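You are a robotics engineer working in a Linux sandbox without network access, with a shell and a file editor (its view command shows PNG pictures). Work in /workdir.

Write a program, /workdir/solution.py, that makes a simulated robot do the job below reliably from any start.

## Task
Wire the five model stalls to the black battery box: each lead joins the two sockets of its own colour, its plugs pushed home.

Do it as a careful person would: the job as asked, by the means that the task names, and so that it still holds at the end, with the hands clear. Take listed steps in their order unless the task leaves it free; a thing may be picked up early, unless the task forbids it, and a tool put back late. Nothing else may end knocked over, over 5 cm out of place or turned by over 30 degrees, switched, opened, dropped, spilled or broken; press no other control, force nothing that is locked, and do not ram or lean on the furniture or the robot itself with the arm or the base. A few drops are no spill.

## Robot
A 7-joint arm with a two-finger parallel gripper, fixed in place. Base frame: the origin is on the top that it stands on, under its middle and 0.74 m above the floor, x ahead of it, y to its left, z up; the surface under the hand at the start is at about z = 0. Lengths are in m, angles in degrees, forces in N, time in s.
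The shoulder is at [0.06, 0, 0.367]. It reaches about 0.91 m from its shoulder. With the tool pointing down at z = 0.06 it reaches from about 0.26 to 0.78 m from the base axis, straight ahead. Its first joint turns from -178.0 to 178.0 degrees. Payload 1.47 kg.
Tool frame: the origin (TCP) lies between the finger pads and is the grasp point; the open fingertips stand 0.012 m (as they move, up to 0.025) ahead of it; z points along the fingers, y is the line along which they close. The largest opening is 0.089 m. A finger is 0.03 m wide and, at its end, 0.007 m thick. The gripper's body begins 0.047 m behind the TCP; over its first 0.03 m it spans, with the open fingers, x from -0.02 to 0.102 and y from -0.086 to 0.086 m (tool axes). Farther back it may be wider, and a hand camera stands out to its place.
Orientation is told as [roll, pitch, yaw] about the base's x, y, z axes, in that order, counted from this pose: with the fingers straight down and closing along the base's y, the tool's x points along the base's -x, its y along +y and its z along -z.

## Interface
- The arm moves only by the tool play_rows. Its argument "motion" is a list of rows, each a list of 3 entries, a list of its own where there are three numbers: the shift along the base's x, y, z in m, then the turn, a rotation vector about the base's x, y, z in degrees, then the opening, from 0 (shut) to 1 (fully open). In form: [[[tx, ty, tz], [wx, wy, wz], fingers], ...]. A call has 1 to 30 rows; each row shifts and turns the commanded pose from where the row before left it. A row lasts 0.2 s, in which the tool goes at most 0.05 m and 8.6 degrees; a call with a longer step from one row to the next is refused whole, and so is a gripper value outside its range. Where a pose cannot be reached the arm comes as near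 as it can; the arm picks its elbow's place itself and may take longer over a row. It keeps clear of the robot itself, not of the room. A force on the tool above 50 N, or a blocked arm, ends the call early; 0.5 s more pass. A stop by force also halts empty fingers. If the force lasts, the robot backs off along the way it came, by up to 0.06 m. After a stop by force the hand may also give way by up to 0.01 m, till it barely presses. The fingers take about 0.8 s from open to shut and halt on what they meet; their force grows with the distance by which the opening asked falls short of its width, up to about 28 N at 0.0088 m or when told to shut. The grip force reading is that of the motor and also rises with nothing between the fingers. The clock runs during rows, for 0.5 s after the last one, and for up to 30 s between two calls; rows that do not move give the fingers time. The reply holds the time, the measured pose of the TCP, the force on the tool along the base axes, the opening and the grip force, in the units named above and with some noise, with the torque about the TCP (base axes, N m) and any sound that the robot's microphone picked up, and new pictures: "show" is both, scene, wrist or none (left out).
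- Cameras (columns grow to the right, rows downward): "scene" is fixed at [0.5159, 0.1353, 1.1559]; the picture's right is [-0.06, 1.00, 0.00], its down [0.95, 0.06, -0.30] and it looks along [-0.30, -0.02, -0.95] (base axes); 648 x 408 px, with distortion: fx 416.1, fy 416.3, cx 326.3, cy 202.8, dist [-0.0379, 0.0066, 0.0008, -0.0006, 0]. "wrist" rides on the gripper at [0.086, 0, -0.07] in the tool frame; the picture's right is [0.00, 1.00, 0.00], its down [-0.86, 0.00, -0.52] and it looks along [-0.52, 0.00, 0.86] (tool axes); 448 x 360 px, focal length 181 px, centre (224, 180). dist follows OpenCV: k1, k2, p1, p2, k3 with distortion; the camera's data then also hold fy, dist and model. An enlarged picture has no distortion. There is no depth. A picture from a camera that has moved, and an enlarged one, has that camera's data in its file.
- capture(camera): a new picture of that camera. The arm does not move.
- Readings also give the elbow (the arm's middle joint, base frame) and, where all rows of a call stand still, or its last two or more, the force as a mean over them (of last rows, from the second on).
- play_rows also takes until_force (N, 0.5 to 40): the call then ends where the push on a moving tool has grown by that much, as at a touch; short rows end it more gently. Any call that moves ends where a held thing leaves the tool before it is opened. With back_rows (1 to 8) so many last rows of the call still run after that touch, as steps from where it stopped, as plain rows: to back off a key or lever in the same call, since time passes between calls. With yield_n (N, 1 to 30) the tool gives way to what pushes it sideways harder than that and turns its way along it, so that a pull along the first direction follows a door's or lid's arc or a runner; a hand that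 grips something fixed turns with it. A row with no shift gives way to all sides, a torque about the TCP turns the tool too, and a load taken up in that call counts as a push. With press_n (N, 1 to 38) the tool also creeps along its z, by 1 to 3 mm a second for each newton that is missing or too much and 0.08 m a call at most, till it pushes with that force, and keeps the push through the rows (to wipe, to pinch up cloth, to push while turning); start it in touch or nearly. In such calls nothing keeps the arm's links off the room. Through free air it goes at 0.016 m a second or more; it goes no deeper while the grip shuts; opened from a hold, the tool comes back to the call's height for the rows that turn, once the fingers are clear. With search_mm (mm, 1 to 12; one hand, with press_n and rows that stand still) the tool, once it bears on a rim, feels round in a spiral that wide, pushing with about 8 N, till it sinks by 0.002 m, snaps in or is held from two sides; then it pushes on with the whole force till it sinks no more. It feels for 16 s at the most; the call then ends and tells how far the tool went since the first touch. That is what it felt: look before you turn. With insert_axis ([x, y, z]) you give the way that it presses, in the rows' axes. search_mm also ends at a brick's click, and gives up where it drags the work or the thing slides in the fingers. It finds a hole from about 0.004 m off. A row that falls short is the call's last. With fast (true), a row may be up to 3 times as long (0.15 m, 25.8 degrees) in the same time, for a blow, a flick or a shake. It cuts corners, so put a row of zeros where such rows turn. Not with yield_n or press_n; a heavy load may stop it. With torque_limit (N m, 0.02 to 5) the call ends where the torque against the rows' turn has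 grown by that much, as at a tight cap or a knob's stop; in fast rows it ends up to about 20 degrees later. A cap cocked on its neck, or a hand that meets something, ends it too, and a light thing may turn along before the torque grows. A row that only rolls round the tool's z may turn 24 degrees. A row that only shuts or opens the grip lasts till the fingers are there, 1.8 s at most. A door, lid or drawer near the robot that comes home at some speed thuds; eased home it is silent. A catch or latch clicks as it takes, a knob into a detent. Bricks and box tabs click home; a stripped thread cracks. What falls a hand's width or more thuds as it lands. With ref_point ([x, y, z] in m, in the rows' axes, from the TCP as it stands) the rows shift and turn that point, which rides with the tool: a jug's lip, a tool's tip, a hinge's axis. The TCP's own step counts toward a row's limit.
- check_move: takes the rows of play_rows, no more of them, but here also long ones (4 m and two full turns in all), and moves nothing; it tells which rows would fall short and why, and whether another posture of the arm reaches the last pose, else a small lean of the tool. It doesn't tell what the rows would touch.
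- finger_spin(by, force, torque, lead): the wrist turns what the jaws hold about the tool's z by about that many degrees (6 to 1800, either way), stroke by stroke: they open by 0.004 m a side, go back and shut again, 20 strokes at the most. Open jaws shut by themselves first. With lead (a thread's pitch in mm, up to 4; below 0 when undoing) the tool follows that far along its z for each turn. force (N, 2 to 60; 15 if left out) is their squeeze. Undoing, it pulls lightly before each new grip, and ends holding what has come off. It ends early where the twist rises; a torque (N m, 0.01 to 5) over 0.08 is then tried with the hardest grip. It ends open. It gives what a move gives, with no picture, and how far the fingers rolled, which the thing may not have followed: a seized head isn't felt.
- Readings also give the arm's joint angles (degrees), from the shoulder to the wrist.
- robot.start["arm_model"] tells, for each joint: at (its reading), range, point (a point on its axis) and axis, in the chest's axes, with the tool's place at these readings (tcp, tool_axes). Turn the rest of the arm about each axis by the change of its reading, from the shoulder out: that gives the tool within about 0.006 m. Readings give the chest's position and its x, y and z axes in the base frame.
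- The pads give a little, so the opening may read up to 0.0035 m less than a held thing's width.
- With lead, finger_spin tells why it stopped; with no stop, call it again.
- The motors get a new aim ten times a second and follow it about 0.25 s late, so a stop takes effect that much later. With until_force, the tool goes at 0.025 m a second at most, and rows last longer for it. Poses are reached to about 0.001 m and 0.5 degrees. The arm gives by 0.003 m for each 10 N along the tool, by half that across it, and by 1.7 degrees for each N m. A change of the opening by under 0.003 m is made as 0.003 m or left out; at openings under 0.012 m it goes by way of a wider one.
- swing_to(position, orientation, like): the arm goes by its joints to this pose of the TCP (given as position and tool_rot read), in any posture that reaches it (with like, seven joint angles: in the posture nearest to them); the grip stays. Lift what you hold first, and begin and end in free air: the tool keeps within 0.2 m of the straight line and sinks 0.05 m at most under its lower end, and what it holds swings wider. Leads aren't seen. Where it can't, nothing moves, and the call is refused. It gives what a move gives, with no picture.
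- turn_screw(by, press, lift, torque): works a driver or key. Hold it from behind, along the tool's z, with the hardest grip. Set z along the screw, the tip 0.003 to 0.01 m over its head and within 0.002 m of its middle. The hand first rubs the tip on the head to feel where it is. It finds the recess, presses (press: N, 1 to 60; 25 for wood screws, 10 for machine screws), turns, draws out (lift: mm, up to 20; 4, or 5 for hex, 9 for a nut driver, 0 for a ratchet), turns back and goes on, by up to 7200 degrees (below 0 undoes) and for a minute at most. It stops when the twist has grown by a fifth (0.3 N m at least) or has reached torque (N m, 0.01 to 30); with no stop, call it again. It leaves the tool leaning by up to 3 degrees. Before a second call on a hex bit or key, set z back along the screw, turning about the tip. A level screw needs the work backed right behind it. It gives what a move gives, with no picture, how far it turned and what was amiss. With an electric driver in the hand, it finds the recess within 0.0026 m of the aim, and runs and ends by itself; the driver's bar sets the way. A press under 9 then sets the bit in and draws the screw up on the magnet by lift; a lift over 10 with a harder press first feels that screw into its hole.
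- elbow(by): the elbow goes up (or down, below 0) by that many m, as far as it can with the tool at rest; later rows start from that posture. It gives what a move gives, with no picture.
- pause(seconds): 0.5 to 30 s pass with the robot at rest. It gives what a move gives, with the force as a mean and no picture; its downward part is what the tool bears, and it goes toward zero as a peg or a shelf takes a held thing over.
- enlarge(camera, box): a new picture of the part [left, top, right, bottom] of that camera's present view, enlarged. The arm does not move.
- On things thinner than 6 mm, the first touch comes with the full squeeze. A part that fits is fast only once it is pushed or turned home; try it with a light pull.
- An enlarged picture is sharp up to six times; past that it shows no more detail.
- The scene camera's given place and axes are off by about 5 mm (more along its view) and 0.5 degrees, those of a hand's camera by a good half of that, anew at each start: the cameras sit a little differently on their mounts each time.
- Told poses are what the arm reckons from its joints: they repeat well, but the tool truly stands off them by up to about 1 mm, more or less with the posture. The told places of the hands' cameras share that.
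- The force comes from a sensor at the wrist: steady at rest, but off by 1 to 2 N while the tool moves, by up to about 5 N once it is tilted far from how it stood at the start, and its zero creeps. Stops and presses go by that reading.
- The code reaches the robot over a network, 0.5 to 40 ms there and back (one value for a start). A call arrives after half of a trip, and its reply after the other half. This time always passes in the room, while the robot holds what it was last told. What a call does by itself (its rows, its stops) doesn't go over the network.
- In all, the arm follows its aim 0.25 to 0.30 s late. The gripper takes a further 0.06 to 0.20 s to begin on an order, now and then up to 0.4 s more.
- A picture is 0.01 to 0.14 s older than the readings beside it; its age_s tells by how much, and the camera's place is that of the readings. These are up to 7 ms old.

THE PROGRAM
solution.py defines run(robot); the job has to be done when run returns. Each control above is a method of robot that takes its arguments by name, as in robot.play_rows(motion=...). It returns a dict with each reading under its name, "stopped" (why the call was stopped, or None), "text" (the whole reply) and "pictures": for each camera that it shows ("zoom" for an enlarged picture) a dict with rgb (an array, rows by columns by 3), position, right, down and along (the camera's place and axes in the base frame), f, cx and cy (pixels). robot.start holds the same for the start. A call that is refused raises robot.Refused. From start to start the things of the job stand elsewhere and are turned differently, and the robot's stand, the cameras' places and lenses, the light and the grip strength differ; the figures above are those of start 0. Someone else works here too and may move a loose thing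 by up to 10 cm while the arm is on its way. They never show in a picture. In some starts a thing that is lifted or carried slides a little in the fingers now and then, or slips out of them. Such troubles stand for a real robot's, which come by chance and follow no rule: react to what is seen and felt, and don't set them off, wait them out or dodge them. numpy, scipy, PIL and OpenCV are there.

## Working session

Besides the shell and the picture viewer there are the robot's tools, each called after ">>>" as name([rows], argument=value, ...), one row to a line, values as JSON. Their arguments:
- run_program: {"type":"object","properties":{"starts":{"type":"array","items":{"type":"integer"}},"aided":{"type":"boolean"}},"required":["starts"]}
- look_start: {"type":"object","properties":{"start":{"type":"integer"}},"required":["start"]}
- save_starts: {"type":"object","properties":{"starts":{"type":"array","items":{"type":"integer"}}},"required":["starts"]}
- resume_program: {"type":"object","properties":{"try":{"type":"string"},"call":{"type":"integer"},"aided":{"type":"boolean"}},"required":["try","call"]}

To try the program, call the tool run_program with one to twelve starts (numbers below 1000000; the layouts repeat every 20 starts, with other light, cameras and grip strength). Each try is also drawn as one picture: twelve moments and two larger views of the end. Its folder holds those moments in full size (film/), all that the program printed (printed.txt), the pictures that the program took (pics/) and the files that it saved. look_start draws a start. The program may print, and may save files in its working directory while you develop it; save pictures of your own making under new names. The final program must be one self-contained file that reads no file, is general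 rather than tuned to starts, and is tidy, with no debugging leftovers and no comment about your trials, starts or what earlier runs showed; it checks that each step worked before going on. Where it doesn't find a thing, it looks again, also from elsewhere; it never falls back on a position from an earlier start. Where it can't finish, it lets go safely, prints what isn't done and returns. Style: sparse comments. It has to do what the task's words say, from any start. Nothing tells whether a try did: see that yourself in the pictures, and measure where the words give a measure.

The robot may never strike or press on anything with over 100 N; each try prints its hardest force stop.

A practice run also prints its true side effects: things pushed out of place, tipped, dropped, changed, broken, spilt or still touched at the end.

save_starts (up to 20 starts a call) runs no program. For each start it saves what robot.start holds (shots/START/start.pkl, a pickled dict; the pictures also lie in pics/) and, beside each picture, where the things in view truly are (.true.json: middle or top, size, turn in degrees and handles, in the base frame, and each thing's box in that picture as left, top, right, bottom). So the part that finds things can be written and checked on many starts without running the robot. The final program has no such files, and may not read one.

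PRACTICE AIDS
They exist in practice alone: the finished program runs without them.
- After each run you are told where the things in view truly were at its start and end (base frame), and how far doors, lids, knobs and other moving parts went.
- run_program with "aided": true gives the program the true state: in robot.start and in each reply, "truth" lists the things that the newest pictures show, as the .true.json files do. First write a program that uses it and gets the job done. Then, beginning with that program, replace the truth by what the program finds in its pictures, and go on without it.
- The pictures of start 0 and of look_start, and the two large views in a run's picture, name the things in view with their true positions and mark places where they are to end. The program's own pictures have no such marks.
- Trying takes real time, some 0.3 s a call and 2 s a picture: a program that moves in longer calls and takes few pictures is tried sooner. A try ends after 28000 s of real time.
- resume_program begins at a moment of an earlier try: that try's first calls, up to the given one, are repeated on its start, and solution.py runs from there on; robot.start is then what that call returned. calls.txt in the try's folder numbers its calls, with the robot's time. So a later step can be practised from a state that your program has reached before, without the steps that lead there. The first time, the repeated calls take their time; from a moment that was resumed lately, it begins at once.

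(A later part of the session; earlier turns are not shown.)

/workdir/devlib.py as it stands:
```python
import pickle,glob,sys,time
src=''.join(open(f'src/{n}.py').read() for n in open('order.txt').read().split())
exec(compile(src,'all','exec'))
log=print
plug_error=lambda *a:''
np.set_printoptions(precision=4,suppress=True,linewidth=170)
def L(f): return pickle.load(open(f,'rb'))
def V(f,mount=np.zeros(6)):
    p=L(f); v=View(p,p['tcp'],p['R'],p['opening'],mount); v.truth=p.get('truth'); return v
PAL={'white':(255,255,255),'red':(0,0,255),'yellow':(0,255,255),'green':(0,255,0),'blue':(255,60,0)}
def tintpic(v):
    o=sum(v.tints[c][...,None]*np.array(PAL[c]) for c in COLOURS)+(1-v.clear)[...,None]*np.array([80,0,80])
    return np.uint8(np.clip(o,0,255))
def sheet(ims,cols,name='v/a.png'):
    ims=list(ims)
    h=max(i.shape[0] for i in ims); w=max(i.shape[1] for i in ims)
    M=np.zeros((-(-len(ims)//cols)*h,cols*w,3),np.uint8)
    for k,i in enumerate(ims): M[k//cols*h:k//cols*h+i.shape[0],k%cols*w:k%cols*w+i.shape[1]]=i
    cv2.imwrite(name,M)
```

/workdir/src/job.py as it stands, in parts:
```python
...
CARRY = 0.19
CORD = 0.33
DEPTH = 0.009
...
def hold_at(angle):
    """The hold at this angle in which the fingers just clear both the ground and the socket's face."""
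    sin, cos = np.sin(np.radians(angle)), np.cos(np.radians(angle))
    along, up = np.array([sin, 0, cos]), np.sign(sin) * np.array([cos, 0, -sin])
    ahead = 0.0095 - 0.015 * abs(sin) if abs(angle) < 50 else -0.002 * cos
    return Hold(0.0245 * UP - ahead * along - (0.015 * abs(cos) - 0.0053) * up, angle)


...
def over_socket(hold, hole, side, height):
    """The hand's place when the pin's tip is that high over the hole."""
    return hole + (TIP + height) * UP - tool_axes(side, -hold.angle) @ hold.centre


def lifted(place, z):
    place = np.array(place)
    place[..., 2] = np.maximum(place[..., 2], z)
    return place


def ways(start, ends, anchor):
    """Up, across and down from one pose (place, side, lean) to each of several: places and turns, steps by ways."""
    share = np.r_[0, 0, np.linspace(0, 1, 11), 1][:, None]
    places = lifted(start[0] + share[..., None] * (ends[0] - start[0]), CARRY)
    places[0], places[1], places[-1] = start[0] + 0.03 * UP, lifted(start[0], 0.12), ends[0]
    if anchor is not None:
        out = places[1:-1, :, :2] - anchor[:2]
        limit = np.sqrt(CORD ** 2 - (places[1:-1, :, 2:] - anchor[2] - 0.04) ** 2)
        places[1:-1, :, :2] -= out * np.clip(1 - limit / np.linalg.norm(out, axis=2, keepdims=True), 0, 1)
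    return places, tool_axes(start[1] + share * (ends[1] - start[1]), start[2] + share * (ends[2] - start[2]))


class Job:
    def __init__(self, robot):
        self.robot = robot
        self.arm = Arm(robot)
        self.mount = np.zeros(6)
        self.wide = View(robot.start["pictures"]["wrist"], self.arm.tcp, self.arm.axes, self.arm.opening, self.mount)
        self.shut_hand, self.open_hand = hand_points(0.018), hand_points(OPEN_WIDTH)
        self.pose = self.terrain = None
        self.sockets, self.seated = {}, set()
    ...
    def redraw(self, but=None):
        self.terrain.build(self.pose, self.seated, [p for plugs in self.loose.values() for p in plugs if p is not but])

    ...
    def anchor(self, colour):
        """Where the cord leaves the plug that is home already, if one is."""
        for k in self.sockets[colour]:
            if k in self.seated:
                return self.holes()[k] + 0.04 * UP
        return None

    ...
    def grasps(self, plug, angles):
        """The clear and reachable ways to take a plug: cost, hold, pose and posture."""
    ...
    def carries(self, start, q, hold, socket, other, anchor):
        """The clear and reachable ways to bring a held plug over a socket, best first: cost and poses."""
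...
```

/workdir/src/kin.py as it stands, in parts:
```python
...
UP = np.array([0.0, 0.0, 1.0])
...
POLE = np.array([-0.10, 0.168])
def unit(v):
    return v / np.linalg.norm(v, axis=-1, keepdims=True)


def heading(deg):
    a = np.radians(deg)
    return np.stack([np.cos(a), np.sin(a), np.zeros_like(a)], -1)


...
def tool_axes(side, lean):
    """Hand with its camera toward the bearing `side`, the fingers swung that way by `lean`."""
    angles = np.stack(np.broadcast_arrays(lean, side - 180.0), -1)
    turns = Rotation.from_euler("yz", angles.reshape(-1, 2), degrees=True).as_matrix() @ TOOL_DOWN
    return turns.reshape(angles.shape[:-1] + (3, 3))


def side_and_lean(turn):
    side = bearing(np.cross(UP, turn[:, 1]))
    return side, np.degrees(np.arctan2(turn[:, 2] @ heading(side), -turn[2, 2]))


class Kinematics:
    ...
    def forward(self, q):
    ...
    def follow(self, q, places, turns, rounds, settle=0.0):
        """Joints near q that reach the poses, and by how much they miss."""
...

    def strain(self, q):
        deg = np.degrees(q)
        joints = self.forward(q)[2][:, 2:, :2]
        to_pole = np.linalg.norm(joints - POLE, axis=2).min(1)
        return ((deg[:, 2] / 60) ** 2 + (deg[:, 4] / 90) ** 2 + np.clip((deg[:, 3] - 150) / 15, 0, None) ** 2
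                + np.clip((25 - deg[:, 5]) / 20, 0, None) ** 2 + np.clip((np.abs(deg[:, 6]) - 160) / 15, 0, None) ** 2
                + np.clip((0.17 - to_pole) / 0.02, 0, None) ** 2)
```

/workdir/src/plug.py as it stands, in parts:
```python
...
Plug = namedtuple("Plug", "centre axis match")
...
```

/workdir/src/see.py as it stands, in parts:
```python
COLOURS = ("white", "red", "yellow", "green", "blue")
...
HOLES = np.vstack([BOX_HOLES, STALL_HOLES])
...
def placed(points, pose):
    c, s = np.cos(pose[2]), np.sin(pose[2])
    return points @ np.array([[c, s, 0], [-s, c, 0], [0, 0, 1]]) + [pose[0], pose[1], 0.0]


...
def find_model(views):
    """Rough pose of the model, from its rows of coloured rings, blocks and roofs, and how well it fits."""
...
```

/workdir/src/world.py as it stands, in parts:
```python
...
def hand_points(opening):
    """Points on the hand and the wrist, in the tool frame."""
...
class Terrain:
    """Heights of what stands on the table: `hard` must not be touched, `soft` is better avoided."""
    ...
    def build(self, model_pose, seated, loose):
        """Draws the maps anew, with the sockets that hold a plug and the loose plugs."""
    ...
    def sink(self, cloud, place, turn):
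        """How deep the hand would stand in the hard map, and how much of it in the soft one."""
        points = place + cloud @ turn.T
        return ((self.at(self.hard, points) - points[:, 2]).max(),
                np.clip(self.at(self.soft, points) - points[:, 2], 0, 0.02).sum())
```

View /workdir/v/a.png

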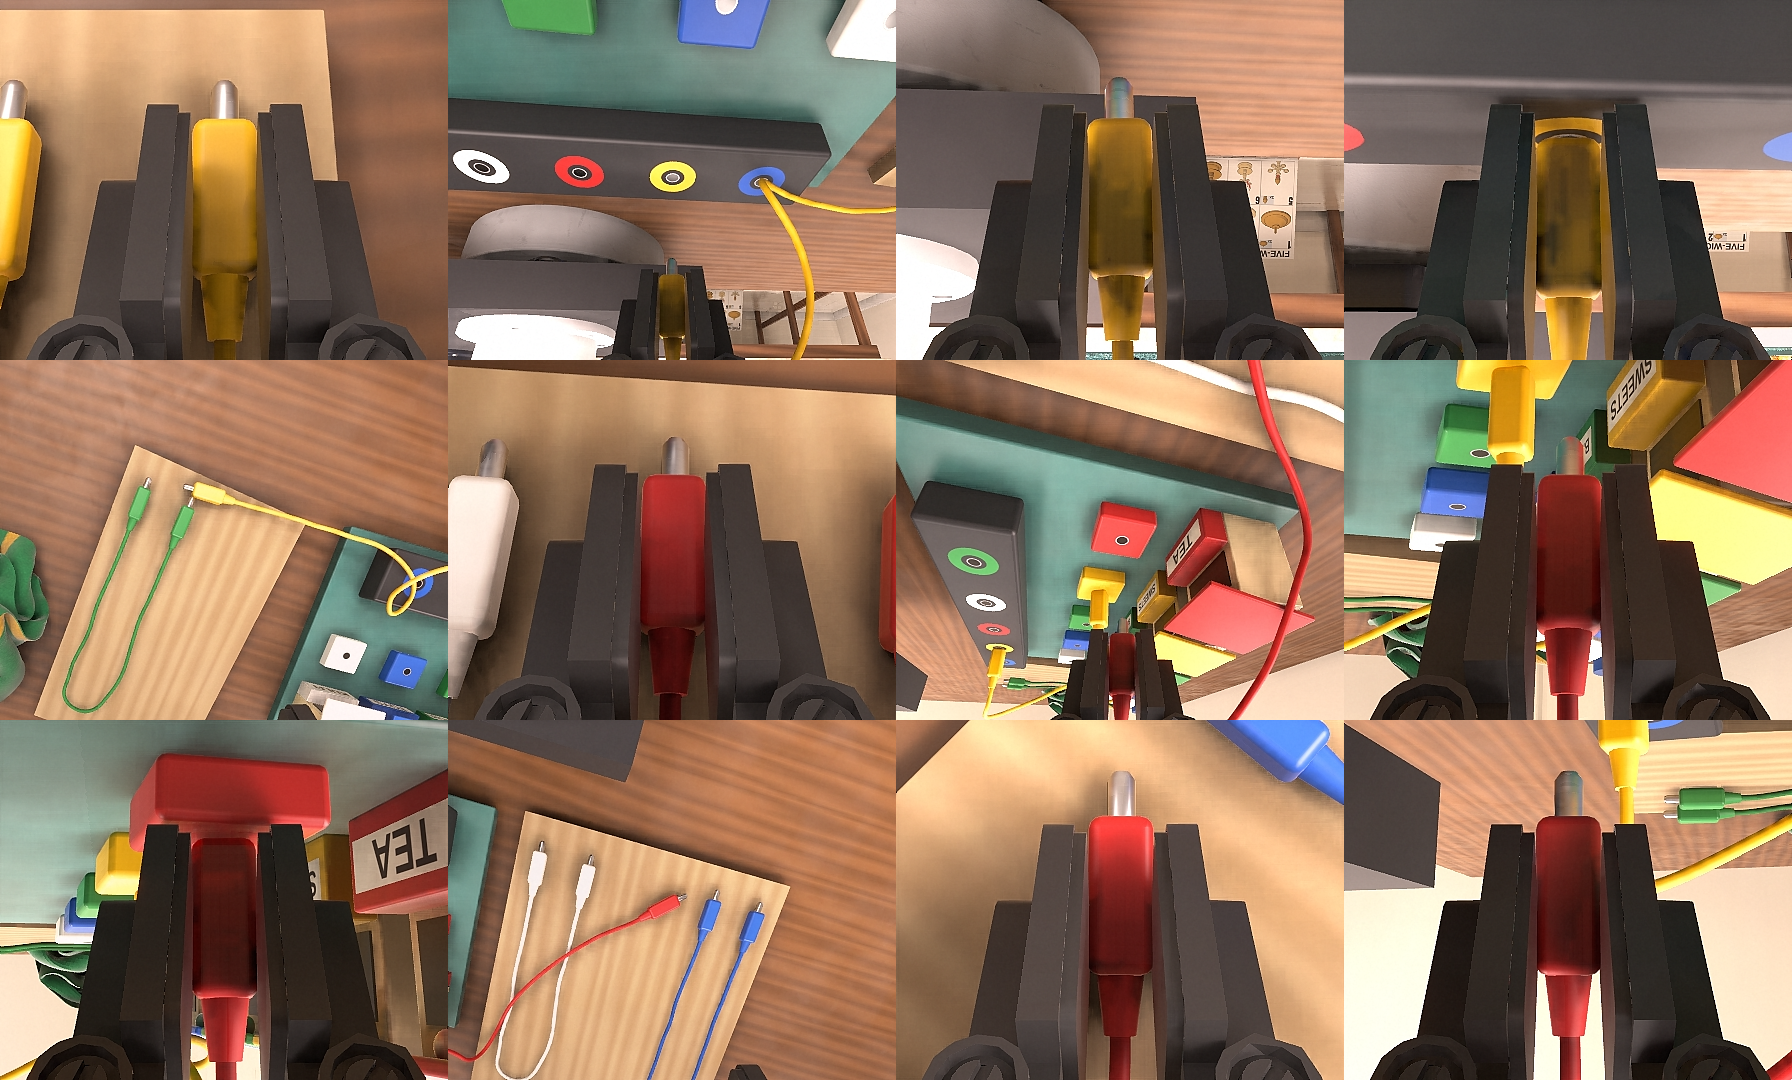

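```bash
cd /workdir
python3 - <<'EOF'
s=open('src/kin.py').read()
a=s.index('    def strain')
s=s[:a]+'''    def strain(self, q):
        """How awkward a posture is: elbow out or near the pole, joints folded, stretched or near their ends."""
        deg, joints = np.degrees(q), self.forward(q)[2]
        across = unit(np.cross(joints[:, 4] - joints[:, 0], UP))
        elbow_out = np.einsum("ni,ni->n", joints[:, 3] - joints[:, 0], across)
        to_pole = np.linalg.norm(joints[:, 2:, :2] - POLE, axis=2).min(1)
        excess = [np.abs(elbow_out) / 0.18, np.abs(deg[:, 4]) / 120, (deg[:, 3] - 150) / 12, (22 - deg[:, 5]) / 15,
                  (np.abs(deg[:, 6]) - 160) / 15, (0.15 - to_pole) / 0.02]
        self.parts = np.clip(excess, 0, None) ** 2  # DEV
        return np.sum(np.clip(excess, 0, None) ** 2, 0)
'''
open('src/kin.py','w').write(s)
s=open('src/job.py').read()
a=s.index('def ways('); b=s.index('class Job')
s=s[:a]+'''def ways(start, ends, anchor, top=CARRY):
    """Up, across and down from one pose (place, side, lean) to each of several: places and turns, steps by ways.

    The ways bulge outward where the wrist would come near the robot's column, and stay within the cord's length.
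    """
    share = np.r_[0, 0, np.linspace(0, 1, 11), 1, 1, 1][:, None]
    turns = tool_axes(start[1] + share * (ends[1] - start[1]), start[2] + share * (ends[2] - start[2]))
    places = lifted(start[0] + share[..., None] * (ends[0] - start[0]), top)
    wrist = places - 0.25 * turns[..., 2] - [0.06, 0, 0]
    bulge = np.sqrt(np.clip(0.28 ** 2 - wrist[..., 1] ** 2, 0, None)) - wrist[..., 0]
    places[2:-2, :, 0] += np.where(np.abs(wrist[..., 1]) < 0.28, np.clip(bulge, 0, 0.14), 0)[2:-2]
    places[-3] = (places[-4] + places[-2]) / 2
    places[0], places[1], places[-1] = start[0] + 0.03 * UP, lifted(start[0], 0.7 * top), ends[0]
    if anchor is not None:
        out = places[1:-2, :, :2] - anchor[:2]
        limit = np.sqrt(CORD ** 2 - (places[1:-2, :, 2:] - anchor[2]) ** 2)
        places[1:-2, :, :2] -= out * np.clip(1 - limit / np.linalg.norm(out, axis=2, keepdims=True), 0, 1)
    return places, turns


'''+s[b:]
open('src/job.py','w').write(s)
EOF
cat > t5.py <<'EOF'
from devlib import *
import json
log=lambda *a:None
class R:
    start=L('shots/0/start.pkl')
for s in [0,12,4]:
    r=f'runs/007_start{s}/'; vs=[V(r+'a.pkl'),V(r+'b.pkl')]
    J=Job(R); J.pose,_=find_model(vs); J.terrain=Terrain(vs,J.pose); J.terrain.clutter[370:470,300:640]=0
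    J.sockets={'white': (3, 5), 'red': (2, 9), 'yellow': (1, 8), 'green': (4, 7), 'blue': (0, 6)}
    J.redraw(); T=vs[0].truth; print('start',s,J.pose)
    for c in COLOURS:
        P=[Plug(np.array(t['centre']),heading(t['yaw']-90.),1) for t in T+vs[1].truth if t['name']==c+' plug']
        P.sort(key=lambda p:abs(p.centre[1]-J.pose[1])); plug=P[0]
        for k in J.sockets[c]:
            out=[]; t=time.time()
            for cost,hold,pose,q in J.grasps(plug,(30.,)):
                o=J.carries(pose,q,hold,k,P[-1].centre,None)
                if o:
                    pl=np.array([p for p,_ in o[0][1]])[:,None]; tu=np.array([p for _,p in o[0][1]])[:,None]
                    worst=np.zeros(6); qq=q[None]
                    for a,b in zip(pl,tu):
                        qq,_=J.arm.kin.follow(qq,a,b,6,0.1); J.arm.kin.strain(qq); worst=np.maximum(worst,J.arm.kin.parts[:,0])
                    out.append(f"J7 {np.degrees(q[6]):.0f} g{cost:.1f} phi {side_and_lean(o[0][1][-1][1])[0]:.0f} c{o[0][0]:.1f} {worst.round(1)}")
            print(c,k,f'{time.time()-t:.1f}s',' | '.join(sorted(set(out))))
EOF
python3 t5.py
```

```text
start 0 [ 0.277 -0.048  0.   ]
grasp 30.0 -180 60 -0.0006 0.162
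carries 3 [(-315, np.float64(2.37), np.float64(1.81), np.float64(0.0), -228), (-310, np.float64(2.38), np.float64(2.0), np.float64(0.0), -223), (-320, np.float64(2.39), np.float64(1.67), np.float64(0.0), -234)]
carries 3 [(-315, np.float64(2.37), np.float64(1.81), np.float64(0.0), -228), (-310, np.float64(2.38), np.float64(2.0), np.float64(0.0), -223), (-320, np.float64(2.39), np.float64(1.67), np.float64(0.0), -234)]
carries 3 [(30, np.float64(3.22), np.float64(2.17), np.float64(0.0), 115), (35, np.float64(3.31), np.float64(2.13), np.float64(0.0), 120), (40, np.float64(3.41), np.float64(2.12), np.float64(0.0), 125)]
white 3 0.4s J7 -169 g0.6 phi 45 c2.4 [0.2 0.1 1.8 0.  0.3 0. ] | J7 171 g1.5 phi 30 c3.2 [1.  0.1 1.5 0.  0.9 0. ]
grasp 30.0 -180 60 -0.0006 0.162
carries 5 [(-265, np.float64(9.05), np.float64(16.51), np.float64(0.04), -186), (-255, np.float64(10.19), np.float64(19.1), np.float64(0.0), -176), (-260, np.float64(10.64), np.float64(19.85), np.float64(0.02), -181)]
carries 5 [(-265, np.float64(9.05), np.float64(16.51), np.float64(0.04), -186), (-255, np.float64(10.19), np.float64(19.1), np.float64(0.0), -176), (-260, np.float64(10.64), np.float64(19.85), np.float64(0.02), -181)]
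carries 5 [(-185, np.float64(13.84), np.float64(27.36), np.float64(0.02), -103), (-180, np.float64(14.51), np.float64(28.77), np.float64(0.0), -98), (-175, np.float64(15.21), np.float64(30.19), np.float64(0.0), -93)]
white 5 0.3s J7 -169 g0.6 phi 95 c9.0 [ 0.1  0.8  4.9  0.   0.3 11.4] | J7 171 g1.5 phi 175 c13.8 [ 2.   1.2  5.5  0.   0.6 25.2]
grasp 30.0 -180 60 -0.0006 0.0
carries 2 [(-330, np.float64(2.59), np.float64(1.7), np.float64(0.0), -242), (-325, np.float64(2.6), np.float64(1.9), np.float64(0.0), -237), (-320, np.float64(2.62), np.float64(2.13), np.float64(0.0), -232)]
carries 2 [(-330, np.float64(2.59), np.float64(1.7), np.float64(0.0), -242), (-325, np.float64(2.6), np.float64(1.91), np.float64(0.0), -237), (-320, np.float64(2.62), np.float64(2.13), np.float64(0.0), -232)]
carries 2 [(-5, np.float64(12.9), np.float64(22.9), np.float64(0.0), 81), (0, np.float64(13.17), np.float64(23.27), np.float64(0.0), 86), (-10, np.float64(13.41), np.float64(24.09), np.float64(0.0), 77)]
red 2 0.4s J7 -168 g0.3 phi 30 c2.6 [0.1 0.1 1.7 0.  0.2 0. ] | J7 172 g2.5 phi -5 c12.9 [ 1.7  0.2  1.3  0.   0.6 21.1]
grasp 30.0 -180 60 -0.0006 0.0
carries 9 [(-250, np.float64(1.52), np.float64(1.78), np.float64(0.0), -180), (-255, np.float64(1.57), np.float64(1.77), np.float64(0.0), -186), (-260, np.float64(1.63), np.float64(1.75), np.float64(0.0), -191)]
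carries 9 [(-250, np.float64(1.52), np.float64(1.78), np.float64(0.0), -180), (-255, np.float64(1.57), np.float64(1.77), np.float64(0.0), -186), (-260, np.float64(1.62), np.float64(1.75), np.float64(0.0), -191)]
carries 9 [(-95, np.float64(20.38), np.float64(40.03), np.float64(0.04), -23), (-100, np.float64(21.36), np.float64(42.08), np.float64(0.02), -28), (-105, np.float64(22.27), np.float64(44.01), np.float64(0.0), -32)]
red 9 0.3s J7 -168 g0.3 phi 110 c1.5 [0.1 0.3 1.7 0.  0.2 0. ] | J7 172 g2.5 phi -95 c20.4 [ 1.9  0.7  2.8  0.   0.6 37.5]
grasp 30.0 172 60 -0.0006 0.0
carries 1 [(270, np.float64(2.92), np.float64(4.17), np.float64(0.0), 178), (295, np.float64(2.97), np.float64(3.52), np.float64(0.0), 206), (300, np.float64(3.03), np.float64(3.48), np.float64(0.0), 211)]
carries 1 [(25, np.float64(2.23), np.float64(2.45), np.float64(0.0), -61), (20, np.float64(2.25), np.float64(2.32), np.float64(0.0), -66), (30, np.float64(2.27), np.float64(2.65), np.float64(0.0), -56)]
carries 1 [(270, np.float64(2.92), np.float64(4.18), np.float64(0.0), 178), (295, np.float64(2.97), np.float64(3.53), np.float64(0.0), 206), (300, np.float64(3.03), np.float64(3.48), np.float64(0.0), 211)]
yellow 1 0.4s J7 -172 g1.7 phi 25 c2.2 [1.7 0.4 1.  0.  0.6 0. ] | J7 167 g0.3 phi -90 c2.9 [0.1 0.1 1.6 0.  0.2 2.5]
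grasp 30.0 172 60 -0.0006 0.0
carries 8 [(265, np.float64(2.43), np.float64(3.13), np.float64(0.04), 188), (260, np.float64(2.82), np.float64(4.08), np.float64(0.02), 182), (255, np.float64(3.34), np.float64(5.28), np.float64(0.0), 177)]
carries 8 [(95, np.float64(1.7), np.float64(2.79), np.float64(0.04), 16), (100, np.float64(1.87), np.float64(3.24), np.float64(0.02), 21), (105, np.float64(2.09), np.float64(3.76), np.float64(0.0), 26)]
carries 8 [(265, np.float64(2.43), np.float64(3.13), np.float64(0.04), 188), (260, np.float64(2.82), np.float64(4.08), np.float64(0.02), 182), (255, np.float64(3.35), np.float64(5.29), np.float64(0.0), 177)]
yellow 8 0.3s J7 -172 g1.7 phi 95 c1.7 [1.6 0.5 0.9 0.  0.6 0. ] | J7 167 g0.3 phi -95 c2.4 [0.1 0.4 3.  0.  0.2 1.5]
grasp 30.0 172 60 -0.0006 0.0
carries 4 [(310, np.float64(2.93), np.float64(2.92), np.float64(0.0), 222), (315, np.float64(2.98), np.float64(2.83), np.float64(0.0), 227), (320, np.float64(3.02), np.float64(2.74), np.float64(0.0), 232)]
carries 4 [(310, np.float64(2.95), np.float64(2.95), np.float64(0.0), 222), (315, np.float64(2.99), np.float64(2.86), np.float64(0.0), 227), (320, np.float64(3.04), np.float64(2.77), np.float64(0.0), 232)]
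green 4 0.2s J7 161 g0.1 phi -50 c2.9 [0.  0.1 2.9 0.  0.  1.4]
grasp 30.0 172 60 -0.0006 0.0
carries 7 [(255, np.float64(2.89), np.float64(4.36), np.float64(0.0), 178), (260, np.float64(2.91), np.float64(4.26), np.float64(0.02), 183), (265, np.float64(2.94), np.float64(4.15), np.float64(0.04), 189)]
carries 7 [(255, np.float64(2.9), np.float64(4.38), np.float64(0.0), 178), (260, np.float64(2.93), np.float64(4.28), np.float64(0.02), 183), (265, np.float64(2.95), np.float64(4.17), np.float64(0.04), 189)]
green 7 0.2s J7 161 g0.1 phi -105 c2.9 [0.1 0.3 2.1 0.  0.  2.8]
grasp 30.0 -180 60 -0.0006 0.0
carries 0 [(-330, np.float64(2.84), np.float64(2.22), np.float64(0.0), -241), (-325, np.float64(2.93), np.float64(2.59), np.float64(0.0), -236), (-335, np.float64(3.0), np.float64(2.33), np.float64(0.0), -246)]
carries 0 [(-330, np.float64(2.83), np.float64(2.19), np.float64(0.0), -241), (-325, np.float64(2.92), np.float64(2.57), np.float64(0.0), -236), (-335, np.float64(2.99), np.float64(2.31), np.float64(0.0), -246)]
carries 0 [(-170, np.float64(14.05), np.float64(27.93), np.float64(0.01), -77), (-165, np.float64(14.16), np.float64(28.15), np.float64(0.01), -72), (-160, np.float64(14.26), np.float64(28.34), np.float64(0.02), -67)]
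blue 0 0.4s J7 -164 g0.2 phi 30 c2.8 [0.  0.1 1.6 0.  0.  0.7] | J7 173 g2.4 phi -170 c14.0 [ 2.5  0.9  5.8  0.   0.8 25.1]
grasp 30.0 -180 60 -0.0006 0.0
carries 6 [(-265, np.float64(3.53), np.float64(5.49), np.float64(0.04), -184), (-260, np.float64(3.88), np.float64(6.34), np.float64(0.02), -179), (-255, np.float64(inf), np.float64(inf), np.float64(0.0), -174)]
carries 6 [(-265, np.float64(3.51), np.float64(5.47), np.float64(0.04), -184), (-260, np.float64(3.86), np.float64(6.32), np.float64(0.02), -179), (-255, np.float64(inf), np.float64(inf), np.float64(0.0), -174)]
carries 6 [(-160, np.float64(14.37), np.float64(28.51), np.float64(0.02), -76), (-155, np.float64(14.71), np.float64(29.23), np.float64(0.0), -72), (-150, np.float64(15.07), np.float64(29.95), np.float64(0.0), -67)]
blue 6 0.3s J7 -164 g0.2 phi 95 c3.5 [0.  0.7 5.  0.  0.  0.4] | J7 173 g2.4 phi -160 c14.4 [ 2.4  1.   5.4  0.   0.8 26.1]
start 12 [0.229 0.09  0.   ]
grasp 30.0 -177 60 -0.0006 0.0
carries 3 [(-305, np.float64(2.19), np.float64(1.64), np.float64(0.05), -218), (-310, np.float64(2.24), np.float64(1.64), np.float64(0.01), -224), (-315, np.float64(2.33), np.float64(1.64), np.float64(0.0), -229)]
carries 3 [(-305, np.float64(2.19), np.float64(1.64), np.float64(0.05), -218), (-310, np.float64(2.24), np.float64(1.64), np.float64(0.01), -224), (-315, np.float64(2.33), np.float64(1.64), np.float64(0.0), -229)]
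carries 3 [(-10, np.float64(23.84), np.float64(45.06), np.float64(0.0), 74), (-15, np.float64(24.03), np.float64(45.6), np.float64(0.0), 69), (-40, np.float64(24.25), np.float64(46.77), np.float64(0.0), 45)]
white 3 0.3s J7 -166 g0.3 phi 55 c2.2 [0.2 0.1 1.6 0.  0.1 0. ] | J7 173 g6.6 phi -10 c23.8 [ 2.1  0.4  0.7  0.   0.7 42.7]
grasp 30.0 -177 60 -0.0006 0.0
carries 5 [(-265, np.float64(4.11), np.float64(6.53), np.float64(0.06), -187), (-260, np.float64(inf), np.float64(inf), np.float64(0.05), -181), (-125, np.float64(inf), np.float64(inf), np.float64(0.0), -44)]
carries 5 [(-265, np.float64(4.11), np.float64(6.53), np.float64(0.06), -187), (-260, np.float64(inf), np.float64(inf), np.float64(0.05), -181), (-125, np.float64(inf), np.float64(inf), np.float64(0.0), -44)]
carries 5 [(-125, np.float64(19.33), np.float64(38.38), np.float64(0.0), -44), (-120, np.float64(19.52), np.float64(38.71), np.float64(0.0), -39), (-115, np.float64(19.7), np.float64(39.03), np.float64(0.0), -35)]
white 5 0.3s J7 -166 g0.3 phi 95 c4.1 [0.1 0.5 6.4 0.  0.1 0. ] | J7 173 g6.6 phi -125 c19.3 [ 2.4  0.8  5.2  0.   0.7 36.3]
grasp 30.0 -177 60 -0.0006 0.0
carries 2 [(-310, np.float64(2.25), np.float64(1.65), np.float64(0.02), -223), (-315, np.float64(2.32), np.float64(1.64), np.float64(0.0), -228), (-320, np.float64(2.41), np.float64(1.64), np.float64(0.0), -233)]
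carries 2 [(-310, np.float64(2.25), np.float64(1.65), np.float64(0.02), -223), (-315, np.float64(2.32), np.float64(1.64), np.float64(0.0), -228), (-320, np.float64(2.41), np.float64(1.64), np.float64(0.0), -233)]
red 2 0.2s J7 -159 g0.1 phi 50 c2.3 [0.1 0.2 1.7 0.  0.  0. ] | J7 -160 g0.1 phi 50 c2.3 [0.1 0.2 1.7 0.  0.  0. ]
grasp 30.0 -177 60 -0.0006 0.0
carries 9 [(-230, np.float64(0.65), np.float64(0.41), np.float64(0.0), -159), (-225, np.float64(0.66), np.float64(0.52), np.float64(0.0), -154), (-235, np.float64(0.67), np.float64(0.36), np.float64(0.0), -165)]
carries 9 [(-230, np.float64(0.65), np.float64(0.41), np.float64(0.0), -159), (-225, np.float64(0.66), np.float64(0.52), np.float64(0.0), -154), (-235, np.float64(0.67), np.float64(0.36), np.float64(0.0), -165)]
red 9 0.2s J7 -159 g0.1 phi 130 c0.7 [0.  0.2 0.4 0.  0.  0. ] | J7 -160 g0.1 phi 130 c0.7 [0.  0.2 0.4 0.  0.  0. ]
grasp 30.0 174 60 -0.0006 0.0
carries 1 [(340, np.float64(3.89), np.float64(3.71), np.float64(0.0), 254), (335, np.float64(3.89), np.float64(3.92), np.float64(0.0), 249), (345, np.float64(3.91), np.float64(3.52), np.float64(0.0), 259)]
carries 1 [(50, np.float64(2.67), np.float64(3.91), np.float64(0.02), -37), (45, np.float64(2.68), np.float64(3.83), np.float64(0.0), -42), (40, np.float64(2.72), np.float64(3.77), np.float64(0.0), -47)]
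carries 1 [(340, np.float64(3.89), np.float64(3.71), np.float64(0.0), 254), (335, np.float64(3.89), np.float64(3.92), np.float64(0.0), 249), (345, np.float64(3.91), np.float64(3.52), np.float64(0.0), 259)]
yellow 1 0.3s J7 -171 g1.0 phi 50 c2.7 [2.1 0.3 1.7 0.  0.6 0. ] | J7 170 g0.4 phi -20 c3.9 [0.2 0.1 3.7 0.  0.4 0. ]
grasp 30.0 174 60 -0.0006 0.0
carries 8 [(95, np.float64(inf), np.float64(inf), np.float64(0.06), 17), (100, np.float64(inf), np.float64(inf), np.float64(0.03), 21), (105, np.float64(inf), np.float64(inf), np.float64(0.01), 26)]
carries 8 [(130, np.float64(1.47), np.float64(2.7), np.float64(0.0), 50), (125, np.float64(1.48), np.float64(2.69), np.float64(0.0), 45), (120, np.float64(1.5), np.float64(2.69), np.float64(0.0), 40)]
carries 8 [(95, np.float64(inf), np.float64(inf), np.float64(0.06), 17), (100, np.float64(inf), np.float64(inf), np.float64(0.03), 21), (105, np.float64(inf), np.float64(inf), np.float64(0.01), 26)]
yellow 8 0.2s J7 -171 g1.0 phi 130 c1.5 [1.7 0.5 0.9 0.  0.6 0. ]
grasp 30.0 174 60 -0.0006 0.0
carries 4 [(335, np.float64(3.1), np.float64(2.34), np.float64(0.0), 248), (330, np.float64(3.13), np.float64(2.62), np.float64(0.0), 242), (340, np.float64(3.22), np.float64(2.38), np.float64(0.0), 253)]
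carries 4 [(65, np.float64(2.18), np.float64(3.15), np.float64(0.07), -23), (60, np.float64(2.18), np.float64(3.14), np.float64(0.02), -28), (70, np.float64(2.21), np.float64(3.16), np.float64(0.15), -18)]
carries 4 [(335, np.float64(3.1), np.float64(2.34), np.float64(0.0), 248), (330, np.float64(3.13), np.float64(2.62), np.float64(0.0), 242), (340, np.float64(3.22), np.float64(2.38), np.float64(0.0), 253)]
green 4 0.3s J7 -172 g1.6 phi 65 c2.2 [1.5 0.2 1.7 0.  0.6 0. ] | J7 169 g0.4 phi -25 c3.1 [0.  0.2 2.3 0.  0.3 0. ]
grasp 30.0 174 60 -0.0006 0.0
carries 7 [(95, np.float64(inf), np.float64(inf), np.float64(0.06), 17), (100, np.float64(inf), np.float64(inf), np.float64(0.03), 22), (105, np.float64(inf), np.float64(inf), np.float64(0.01), 27)]
carries 7 [(105, np.float64(1.58), np.float64(2.7), np.float64(0.01), 27), (100, np.float64(1.61), np.float64(2.65), np.float64(0.03), 22), (95, np.float64(1.67), np.float64(2.64), np.float64(0.06), 17)]
carries 7 [(95, np.float64(inf), np.float64(inf), np.float64(0.06), 17), (100, np.float64(inf), np.float64(inf), np.float64(0.03), 22), (105, np.float64(inf), np.float64(inf), np.float64(0.01), 27)]
green 7 0.2s J7 -172 g1.6 phi 105 c1.6 [1.7 0.4 0.9 0.  0.6 0. ]
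grasp 30.0 -177 60 -0.0006 0.001
carries 0 [(-330, np.float64(3.76), np.float64(3.95), np.float64(0.0), -243), (-325, np.float64(3.76), np.float64(4.14), np.float64(0.0), -238), (-335, np.float64(3.77), np.float64(3.78), np.float64(0.0), -248)]
carries 0 [(-330, np.float64(3.76), np.float64(3.95), np.float64(0.0), -243), (-325, np.float64(3.76), np.float64(4.14), np.float64(0.0), -238), (-335, np.float64(3.77), np.float64(3.78), np.float64(0.0), -248)]
blue 0 0.2s J7 -152 g0.1 phi 30 c3.8 [0.  0.2 3.9 0.  0.  0. ]
grasp 30.0 -177 60 -0.0006 0.001
carries 6 [(-265, np.float64(2.61), np.float64(3.53), np.float64(0.06), -185), (-260, np.float64(2.84), np.float64(4.18), np.float64(0.03), -180), (-255, np.float64(3.12), np.float64(4.91), np.float64(0.01), -175)]
carries 6 [(-265, np.float64(2.6), np.float64(3.53), np.float64(0.06), -185), (-260, np.float64(2.84), np.float64(4.18), np.float64(0.03), -180), (-255, np.float64(3.12), np.float64(4.91), np.float64(0.01), -175)]
blue 6 0.2s J7 -152 g0.1 phi 95 c2.6 [0.  0.3 3.5 0.  0.  0. ]
start 4 [0.328 0.048 0.   ]
grasp 30.0 -177 60 -0.0006 0.0
carries 3 [(-250, np.float64(1.51), np.float64(1.77), np.float64(0.0), -174), (-255, np.float64(1.55), np.float64(1.75), np.float64(0.0), -179), (-260, np.float64(1.6), np.float64(1.73), np.float64(0.0), -185)]
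carries 3 [(-250, np.float64(1.51), np.float64(1.77), np.float64(0.0), -174), (-255, np.float64(1.55), np.float64(1.75), np.float64(0.0), -179), (-260, np.float64(1.6), np.float64(1.73), np.float64(0.0), -185)]
carries 3 [(0, np.float64(11.04), np.float64(19.17), np.float64(0.0), 69), (-5, np.float64(11.12), np.float64(19.49), np.float64(0.0), 65), (5, np.float64(11.43), np.float64(19.77), np.float64(0.0), 74)]
white 3 0.4s J7 -168 g0.3 phi 110 c1.5 [0.1 0.2 1.7 0.  0.2 0. ] | J7 172 g2.6 phi 0 c11.0 [ 1.   0.2  1.1  0.   0.6 17.4]
grasp 30.0 -177 60 -0.0006 0.0
carries 5 [(-265, np.float64(1.81), np.float64(1.89), np.float64(0.04), -195), (-260, np.float64(2.03), np.float64(2.48), np.float64(0.03), -189), (-255, np.float64(2.28), np.float64(3.17), np.float64(0.0), -184)]
carries 5 [(-265, np.float64(1.81), np.float64(1.89), np.float64(0.04), -195), (-260, np.float64(2.03), np.float64(2.48), np.float64(0.03), -189), (-255, np.float64(2.28), np.float64(3.16), np.float64(0.0), -184)]
carries 5 [(-85, np.float64(21.94), np.float64(43.01), np.float64(0.05), -13), (-90, np.float64(23.09), np.float64(45.44), np.float64(0.02), -18), (-95, np.float64(24.24), np.float64(47.84), np.float64(0.01), -23)]
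white 5 0.3s J7 -168 g0.3 phi 95 c1.8 [0.  0.5 1.8 0.  0.2 0. ] | J7 172 g2.6 phi -85 c21.9 [ 1.2  0.3  1.   0.   0.6 40.7]
grasp 30.0 -177 60 -0.0006 0.0
carries 2 [(-270, np.float64(1.67), np.float64(1.66), np.float64(0.0), -190), (-275, np.float64(1.73), np.float64(1.65), np.float64(0.0), -195), (-280, np.float64(1.8), np.float64(1.64), np.float64(0.0), -201)]
carries 2 [(-270, np.float64(1.67), np.float64(1.66), np.float64(0.0), -190), (-275, np.float64(1.73), np.float64(1.64), np.float64(0.0), -195), (-280, np.float64(1.8), np.float64(1.63), np.float64(0.0), -201)]
carries 2 [(-105, np.float64(17.41), np.float64(34.3), np.float64(0.02), -23), (-100, np.float64(17.98), np.float64(35.41), np.float64(0.0), -18), (-95, np.float64(18.57), np.float64(36.53), np.float64(0.0), -14)]
red 2 0.4s J7 -163 g0.1 phi 90 c1.7 [0.1 0.2 1.6 0.  0.  0. ] | J7 174 g2.4 phi -105 c17.4 [ 2.4  0.8  5.1  0.   0.8 31.7]
grasp 30.0 -177 60 -0.0006 0.0
carries 9 [(-230, np.float64(0.66), np.float64(0.32), np.float64(0.0), -173), (-225, np.float64(0.66), np.float64(0.41), np.float64(0.0), -167), (-235, np.float64(0.68), np.float64(0.25), np.float64(0.0), -178)]
carries 9 [(-230, np.float64(0.66), np.float64(0.32), np.float64(0.0), -173), (-225, np.float64(0.66), np.float64(0.41), np.float64(0.0), -167), (-235, np.float64(0.68), np.float64(0.25), np.float64(0.0), -178)]
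carries 9 [(-175, np.float64(13.87), np.float64(27.41), np.float64(0.0), -114), (-170, np.float64(14.76), np.float64(29.22), np.float64(0.0), -109), (-165, np.float64(15.63), np.float64(30.93), np.float64(0.02), -104)]
red 9 0.3s J7 -163 g0.1 phi 130 c0.7 [0.  0.3 0.3 0.  0.  0. ] | J7 174 g2.4 phi -175 c13.9 [ 2.7  1.2  3.2  0.   0.8 24.6]
grasp 30.0 -172 60 -0.0006 0.0
carries 1 [(-75, np.float64(1.91), np.float64(1.75), np.float64(0.0), 220), (-70, np.float64(1.97), np.float64(1.73), np.float64(0.0), 225), (-65, np.float64(2.04), np.float64(1.72), np.float64(0.0), 230)]
carries 1 [(-285, np.float64(1.96), np.float64(2.77), np.float64(0.0), 6), (-290, np.float64(2.0), np.float64(2.76), np.float64(0.0), 2), (-295, np.float64(2.05), np.float64(2.75), np.float64(0.0), -2)]
carries 1 [(-75, np.float64(1.91), np.float64(1.75), np.float64(0.0), 220), (-70, np.float64(1.97), np.float64(1.73), np.float64(0.0), 225), (-65, np.float64(2.04), np.float64(1.72), np.float64(0.0), 230)]
yellow 1 0.4s J7 -172 g1.8 phi 75 c2.0 [1.8 0.4 0.8 0.  0.6 0. ] | J7 170 g0.5 phi -75 c1.9 [0.2 0.2 1.6 0.  0.3 0. ]
grasp 30.0 -172 60 -0.0006 0.0
carries 8 [(-95, np.float64(1.92), np.float64(2.21), np.float64(0.04), 203), (-100, np.float64(2.17), np.float64(2.83), np.float64(0.03), 197), (-105, np.float64(2.43), np.float64(3.52), np.float64(0.0), 192)]
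carries 8 [(-225, np.float64(1.62), np.float64(2.87), np.float64(0.0), 69), (-230, np.float64(1.62), np.float64(2.84), np.float64(0.0), 64), (-235, np.float64(1.63), np.float64(2.82), np.float64(0.0), 59)]
carries 8 [(-95, np.float64(1.92), np.float64(2.21), np.float64(0.04), 203), (-100, np.float64(2.17), np.float64(2.83), np.float64(0.03), 197), (-105, np.float64(2.43), np.float64(3.52), np.float64(0.0), 192)]
yellow 8 0.3s J7 -172 g1.8 phi 135 c1.6 [1.9 0.7 0.7 0.  0.6 0. ] | J7 170 g0.5 phi -95 c1.9 [0.1 0.6 2.  0.  0.3 0. ]
grasp 30.0 -172 60 -0.0006 0.0
carries 4 [(-55, np.float64(2.08), np.float64(1.65), np.float64(0.0), 226), (-60, np.float64(2.13), np.float64(1.91), np.float64(0.0), 221), (-50, np.float64(2.16), np.float64(1.64), np.float64(0.0), 231)]
carries 4 [(-225, np.float64(1.73), np.float64(3.12), np.float64(0.0), 52), (-230, np.float64(1.74), np.float64(3.11), np.float64(0.0), 48), (-235, np.float64(1.75), np.float64(3.09), np.float64(0.0), 43)]
carries 4 [(-55, np.float64(2.08), np.float64(1.65), np.float64(0.0), 226), (-60, np.float64(2.13), np.float64(1.91), np.float64(0.0), 221), (-50, np.float64(2.16), np.float64(1.64), np.float64(0.0), 231)]
green 4 0.4s J7 -173 g2.5 phi 135 c1.7 [2.3 0.5 0.8 0.  0.7 0. ] | J7 168 g0.4 phi -55 c2.1 [0.  0.2 1.6 0.  0.2 0. ] | J7 169 g0.4 phi -55 c2.1 [0.  0.2 1.6 0.  0.2 0. ]
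grasp 30.0 -172 60 -0.0006 0.0
carries 7 [(-95, np.float64(1.74), np.float64(1.86), np.float64(0.04), 200), (-100, np.float64(1.77), np.float64(2.06), np.float64(0.03), 194), (-105, np.float64(1.99), np.float64(2.68), np.float64(0.0), 189)]
carries 7 [(-245, np.float64(1.78), np.float64(3.03), np.float64(0.0), 47), (-240, np.float64(1.8), np.float64(3.12), np.float64(0.0), 51), (-250, np.float64(1.8), np.float64(3.01), np.float64(0.0), 42)]
carries 7 [(-95, np.float64(1.74), np.float64(1.87), np.float64(0.04), 200), (-100, np.float64(1.77), np.float64(2.06), np.float64(0.03), 194), (-105, np.float64(1.99), np.float64(2.68), np.float64(0.0), 189)]
green 7 0.3s J7 -173 g2.5 phi 115 c1.8 [2.2 0.6 0.6 0.  0.7 0. ] | J7 168 g0.4 phi -95 c1.7 [0.1 0.4 1.7 0.  0.2 0.5] | J7 169 g0.4 phi -95 c1.7 [0.1 0.4 1.7 0.  0.2 0.5]
grasp 30.0 -177 60 -0.0006 0.0
carries 0 [(-300, np.float64(2.08), np.float64(1.61), np.float64(0.0), -218), (-295, np.float64(2.13), np.float64(1.87), np.float64(0.0), -213), (-305, np.float64(2.16), np.float64(1.61), np.float64(0.0), -223)]
carries 0 [(-300, np.float64(2.08), np.float64(1.61), np.float64(0.0), -218), (-295, np.float64(2.12), np.float64(1.87), np.float64(0.0), -213), (-305, np.float64(2.16), np.float64(1.61), np.float64(0.0), -223)]
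blue 0 0.3s J7 -156 g0.1 phi 60 c2.1 [0.  0.1 1.6 0.  0.  0. ]
grasp 30.0 -177 60 -0.0006 0.0
carries 6 [(-260, np.float64(1.59), np.float64(1.63), np.float64(0.03), -186), (-265, np.float64(1.66), np.float64(1.63), np.float64(0.04), -192), (-255, np.float64(1.66), np.float64(1.95), np.float64(0.0), -181)]
carries 6 [(-260, np.float64(1.59), np.float64(1.63), np.float64(0.03), -186), (-265, np.float64(1.66), np.float64(1.62), np.float64(0.04), -192), (-255, np.float64(1.66), np.float64(1.95), np.float64(0.0), -181)]
blue 6 0.2s J7 -156 g0.1 phi 100 c1.6 [0.  0.4 1.6 0.  0.  0. ]
```

```bash
cd /workdir && sed -i 's/^log=print/log=lambda *a:None/' devlib.py && cat > t6.py <<'EOF'
from devlib import *
import json
out=[]
for s in range(20):
    T=[]
    for c in ('scene','wrist'):
        t=json.load(open(f'shots/{s}/pics/000_{c}.true.json')); T+=t if isinstance(t,list) else t.get('things',t)
    m=[t for t in T if 'model' in t['name']]
    out.append(f"{s}:({m[0]['centre'][0]:.3f},{m[0]['centre'][1]:.3f},{m[0]['yaw']+90:.0f})" if m else f'{s}:?')
print(' '.join(out))
r='runs/007_start4/'; vs=[V(r+'a.pkl'),V(r+'b.pkl')]
pose=np.array([0.4,0,0]); T=Terrain(vs,pose); T.clutter[:]=0; T.build(pose,[],[])
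H=placed(HOLES,pose); cloud=hand_points(0.016)
for beta in (0,10,15,20,23,26,30,35):
    hold=hold_at(beta+1e-6)
    for k in (7,2):
        sides=np.arange(0,181,10.)
        h=[T.sink(cloud,over_socket(hold,H[k],s,-DEPTH),tool_axes(s,-beta))[0] for s in sides]
        print(beta,k,np.int32(np.round(np.array(h)*1000)))
EOF
python3 t6.py
```

```text
0:? 1:(0.262,0.104,2) 2:? 3:? 4:(0.332,0.048,1) 5:? 6:? 7:(0.265,0.087,0) 8:? 9:? 10:? 11:(0.250,0.094,-3) 12:(0.233,0.089,2) 13:? 14:? 15:? 16:? 17:? 18:? 19:(0.275,-0.050,0)
0 7 [-4 -4 -4  1  1  1  1  1  1  1  1  1 -4 -4 -4 -4 -4 -4 -4]
0 2 [-4 -4 -4 -4 -4 -4 -4 -4 -4 -4 -4 -4 -4 -4 -4 -4 -4 -4 -4]
10 7 [-6  4  9 14  4  3  3  1  1  1 -6 -5 -5 -6 -6 -5 -5 -6 -6]
10 2 [-4 -4 -4 -4 -4 -4 -4 -4 -4 -4 -4 -4 -4 -4 -4 -4 -4 -4 -4]
15 7 [ 4  9 14 19 14  9  4  2  2  2 -6 -6 -6 -7 -7 -6 -6 -6 -7]
15 2 [-4 -4 -4 -4 -4 -4 -4 -4 -4 -4 -4 -4 -4 -4 -4 -4 -4 -4 -4]
20 7 [10 15 20 20 20 14  9  5  2  2 -6 -6 -6 -8 -8 -6 -6 -6 -8]
20 2 [-4 -4 -4 -4 -4 -4 -4 -4 -4 -4 -4 -4 -4 -4 -4 -4 -4 -4 -4]
23 7 [11 15 20 20 20 14  9  5  3  3 -6 -6 -6 -8 -8 -6 -6 -6 -8]
23 2 [  -4   -4   -4   -4   -4   -4   -4   -4   -4   -4   -4   -4   -4   -4   -4   -4 1680 1721 1721]
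26 7 [16 21 21 21 21 16  9  6  4  4 -6 -6 -6 -9 -9 -6 -6 -6 -9]
26 2 [  -4   -4   -4   -4   -4   -4   -4   -4   -4   -4   -4   -4   -4   -4   -4 1684 1730 1731 1731]
30 7 [17 21 21 21 21 19 15  7  5  5 -7 -7 -7 -7 -7 -7 -7 -7 -7]
30 2 [  -4   -4   -4   -4   -4   -4   -4   -4   -4   -4   -4   -4   -4   -4   -4 1736 1744 1769 1770]
35 7 [18 22 22 22 22 23 21 17 12  6 -7 -4 -4 -7 -7 -4 -4 -7 -7]
35 2 [   3    3    3    0   -2   -4   -4   -4   -4   -4   -4   -4   -4   -4 1728 1778 1785 1786 1786]
```

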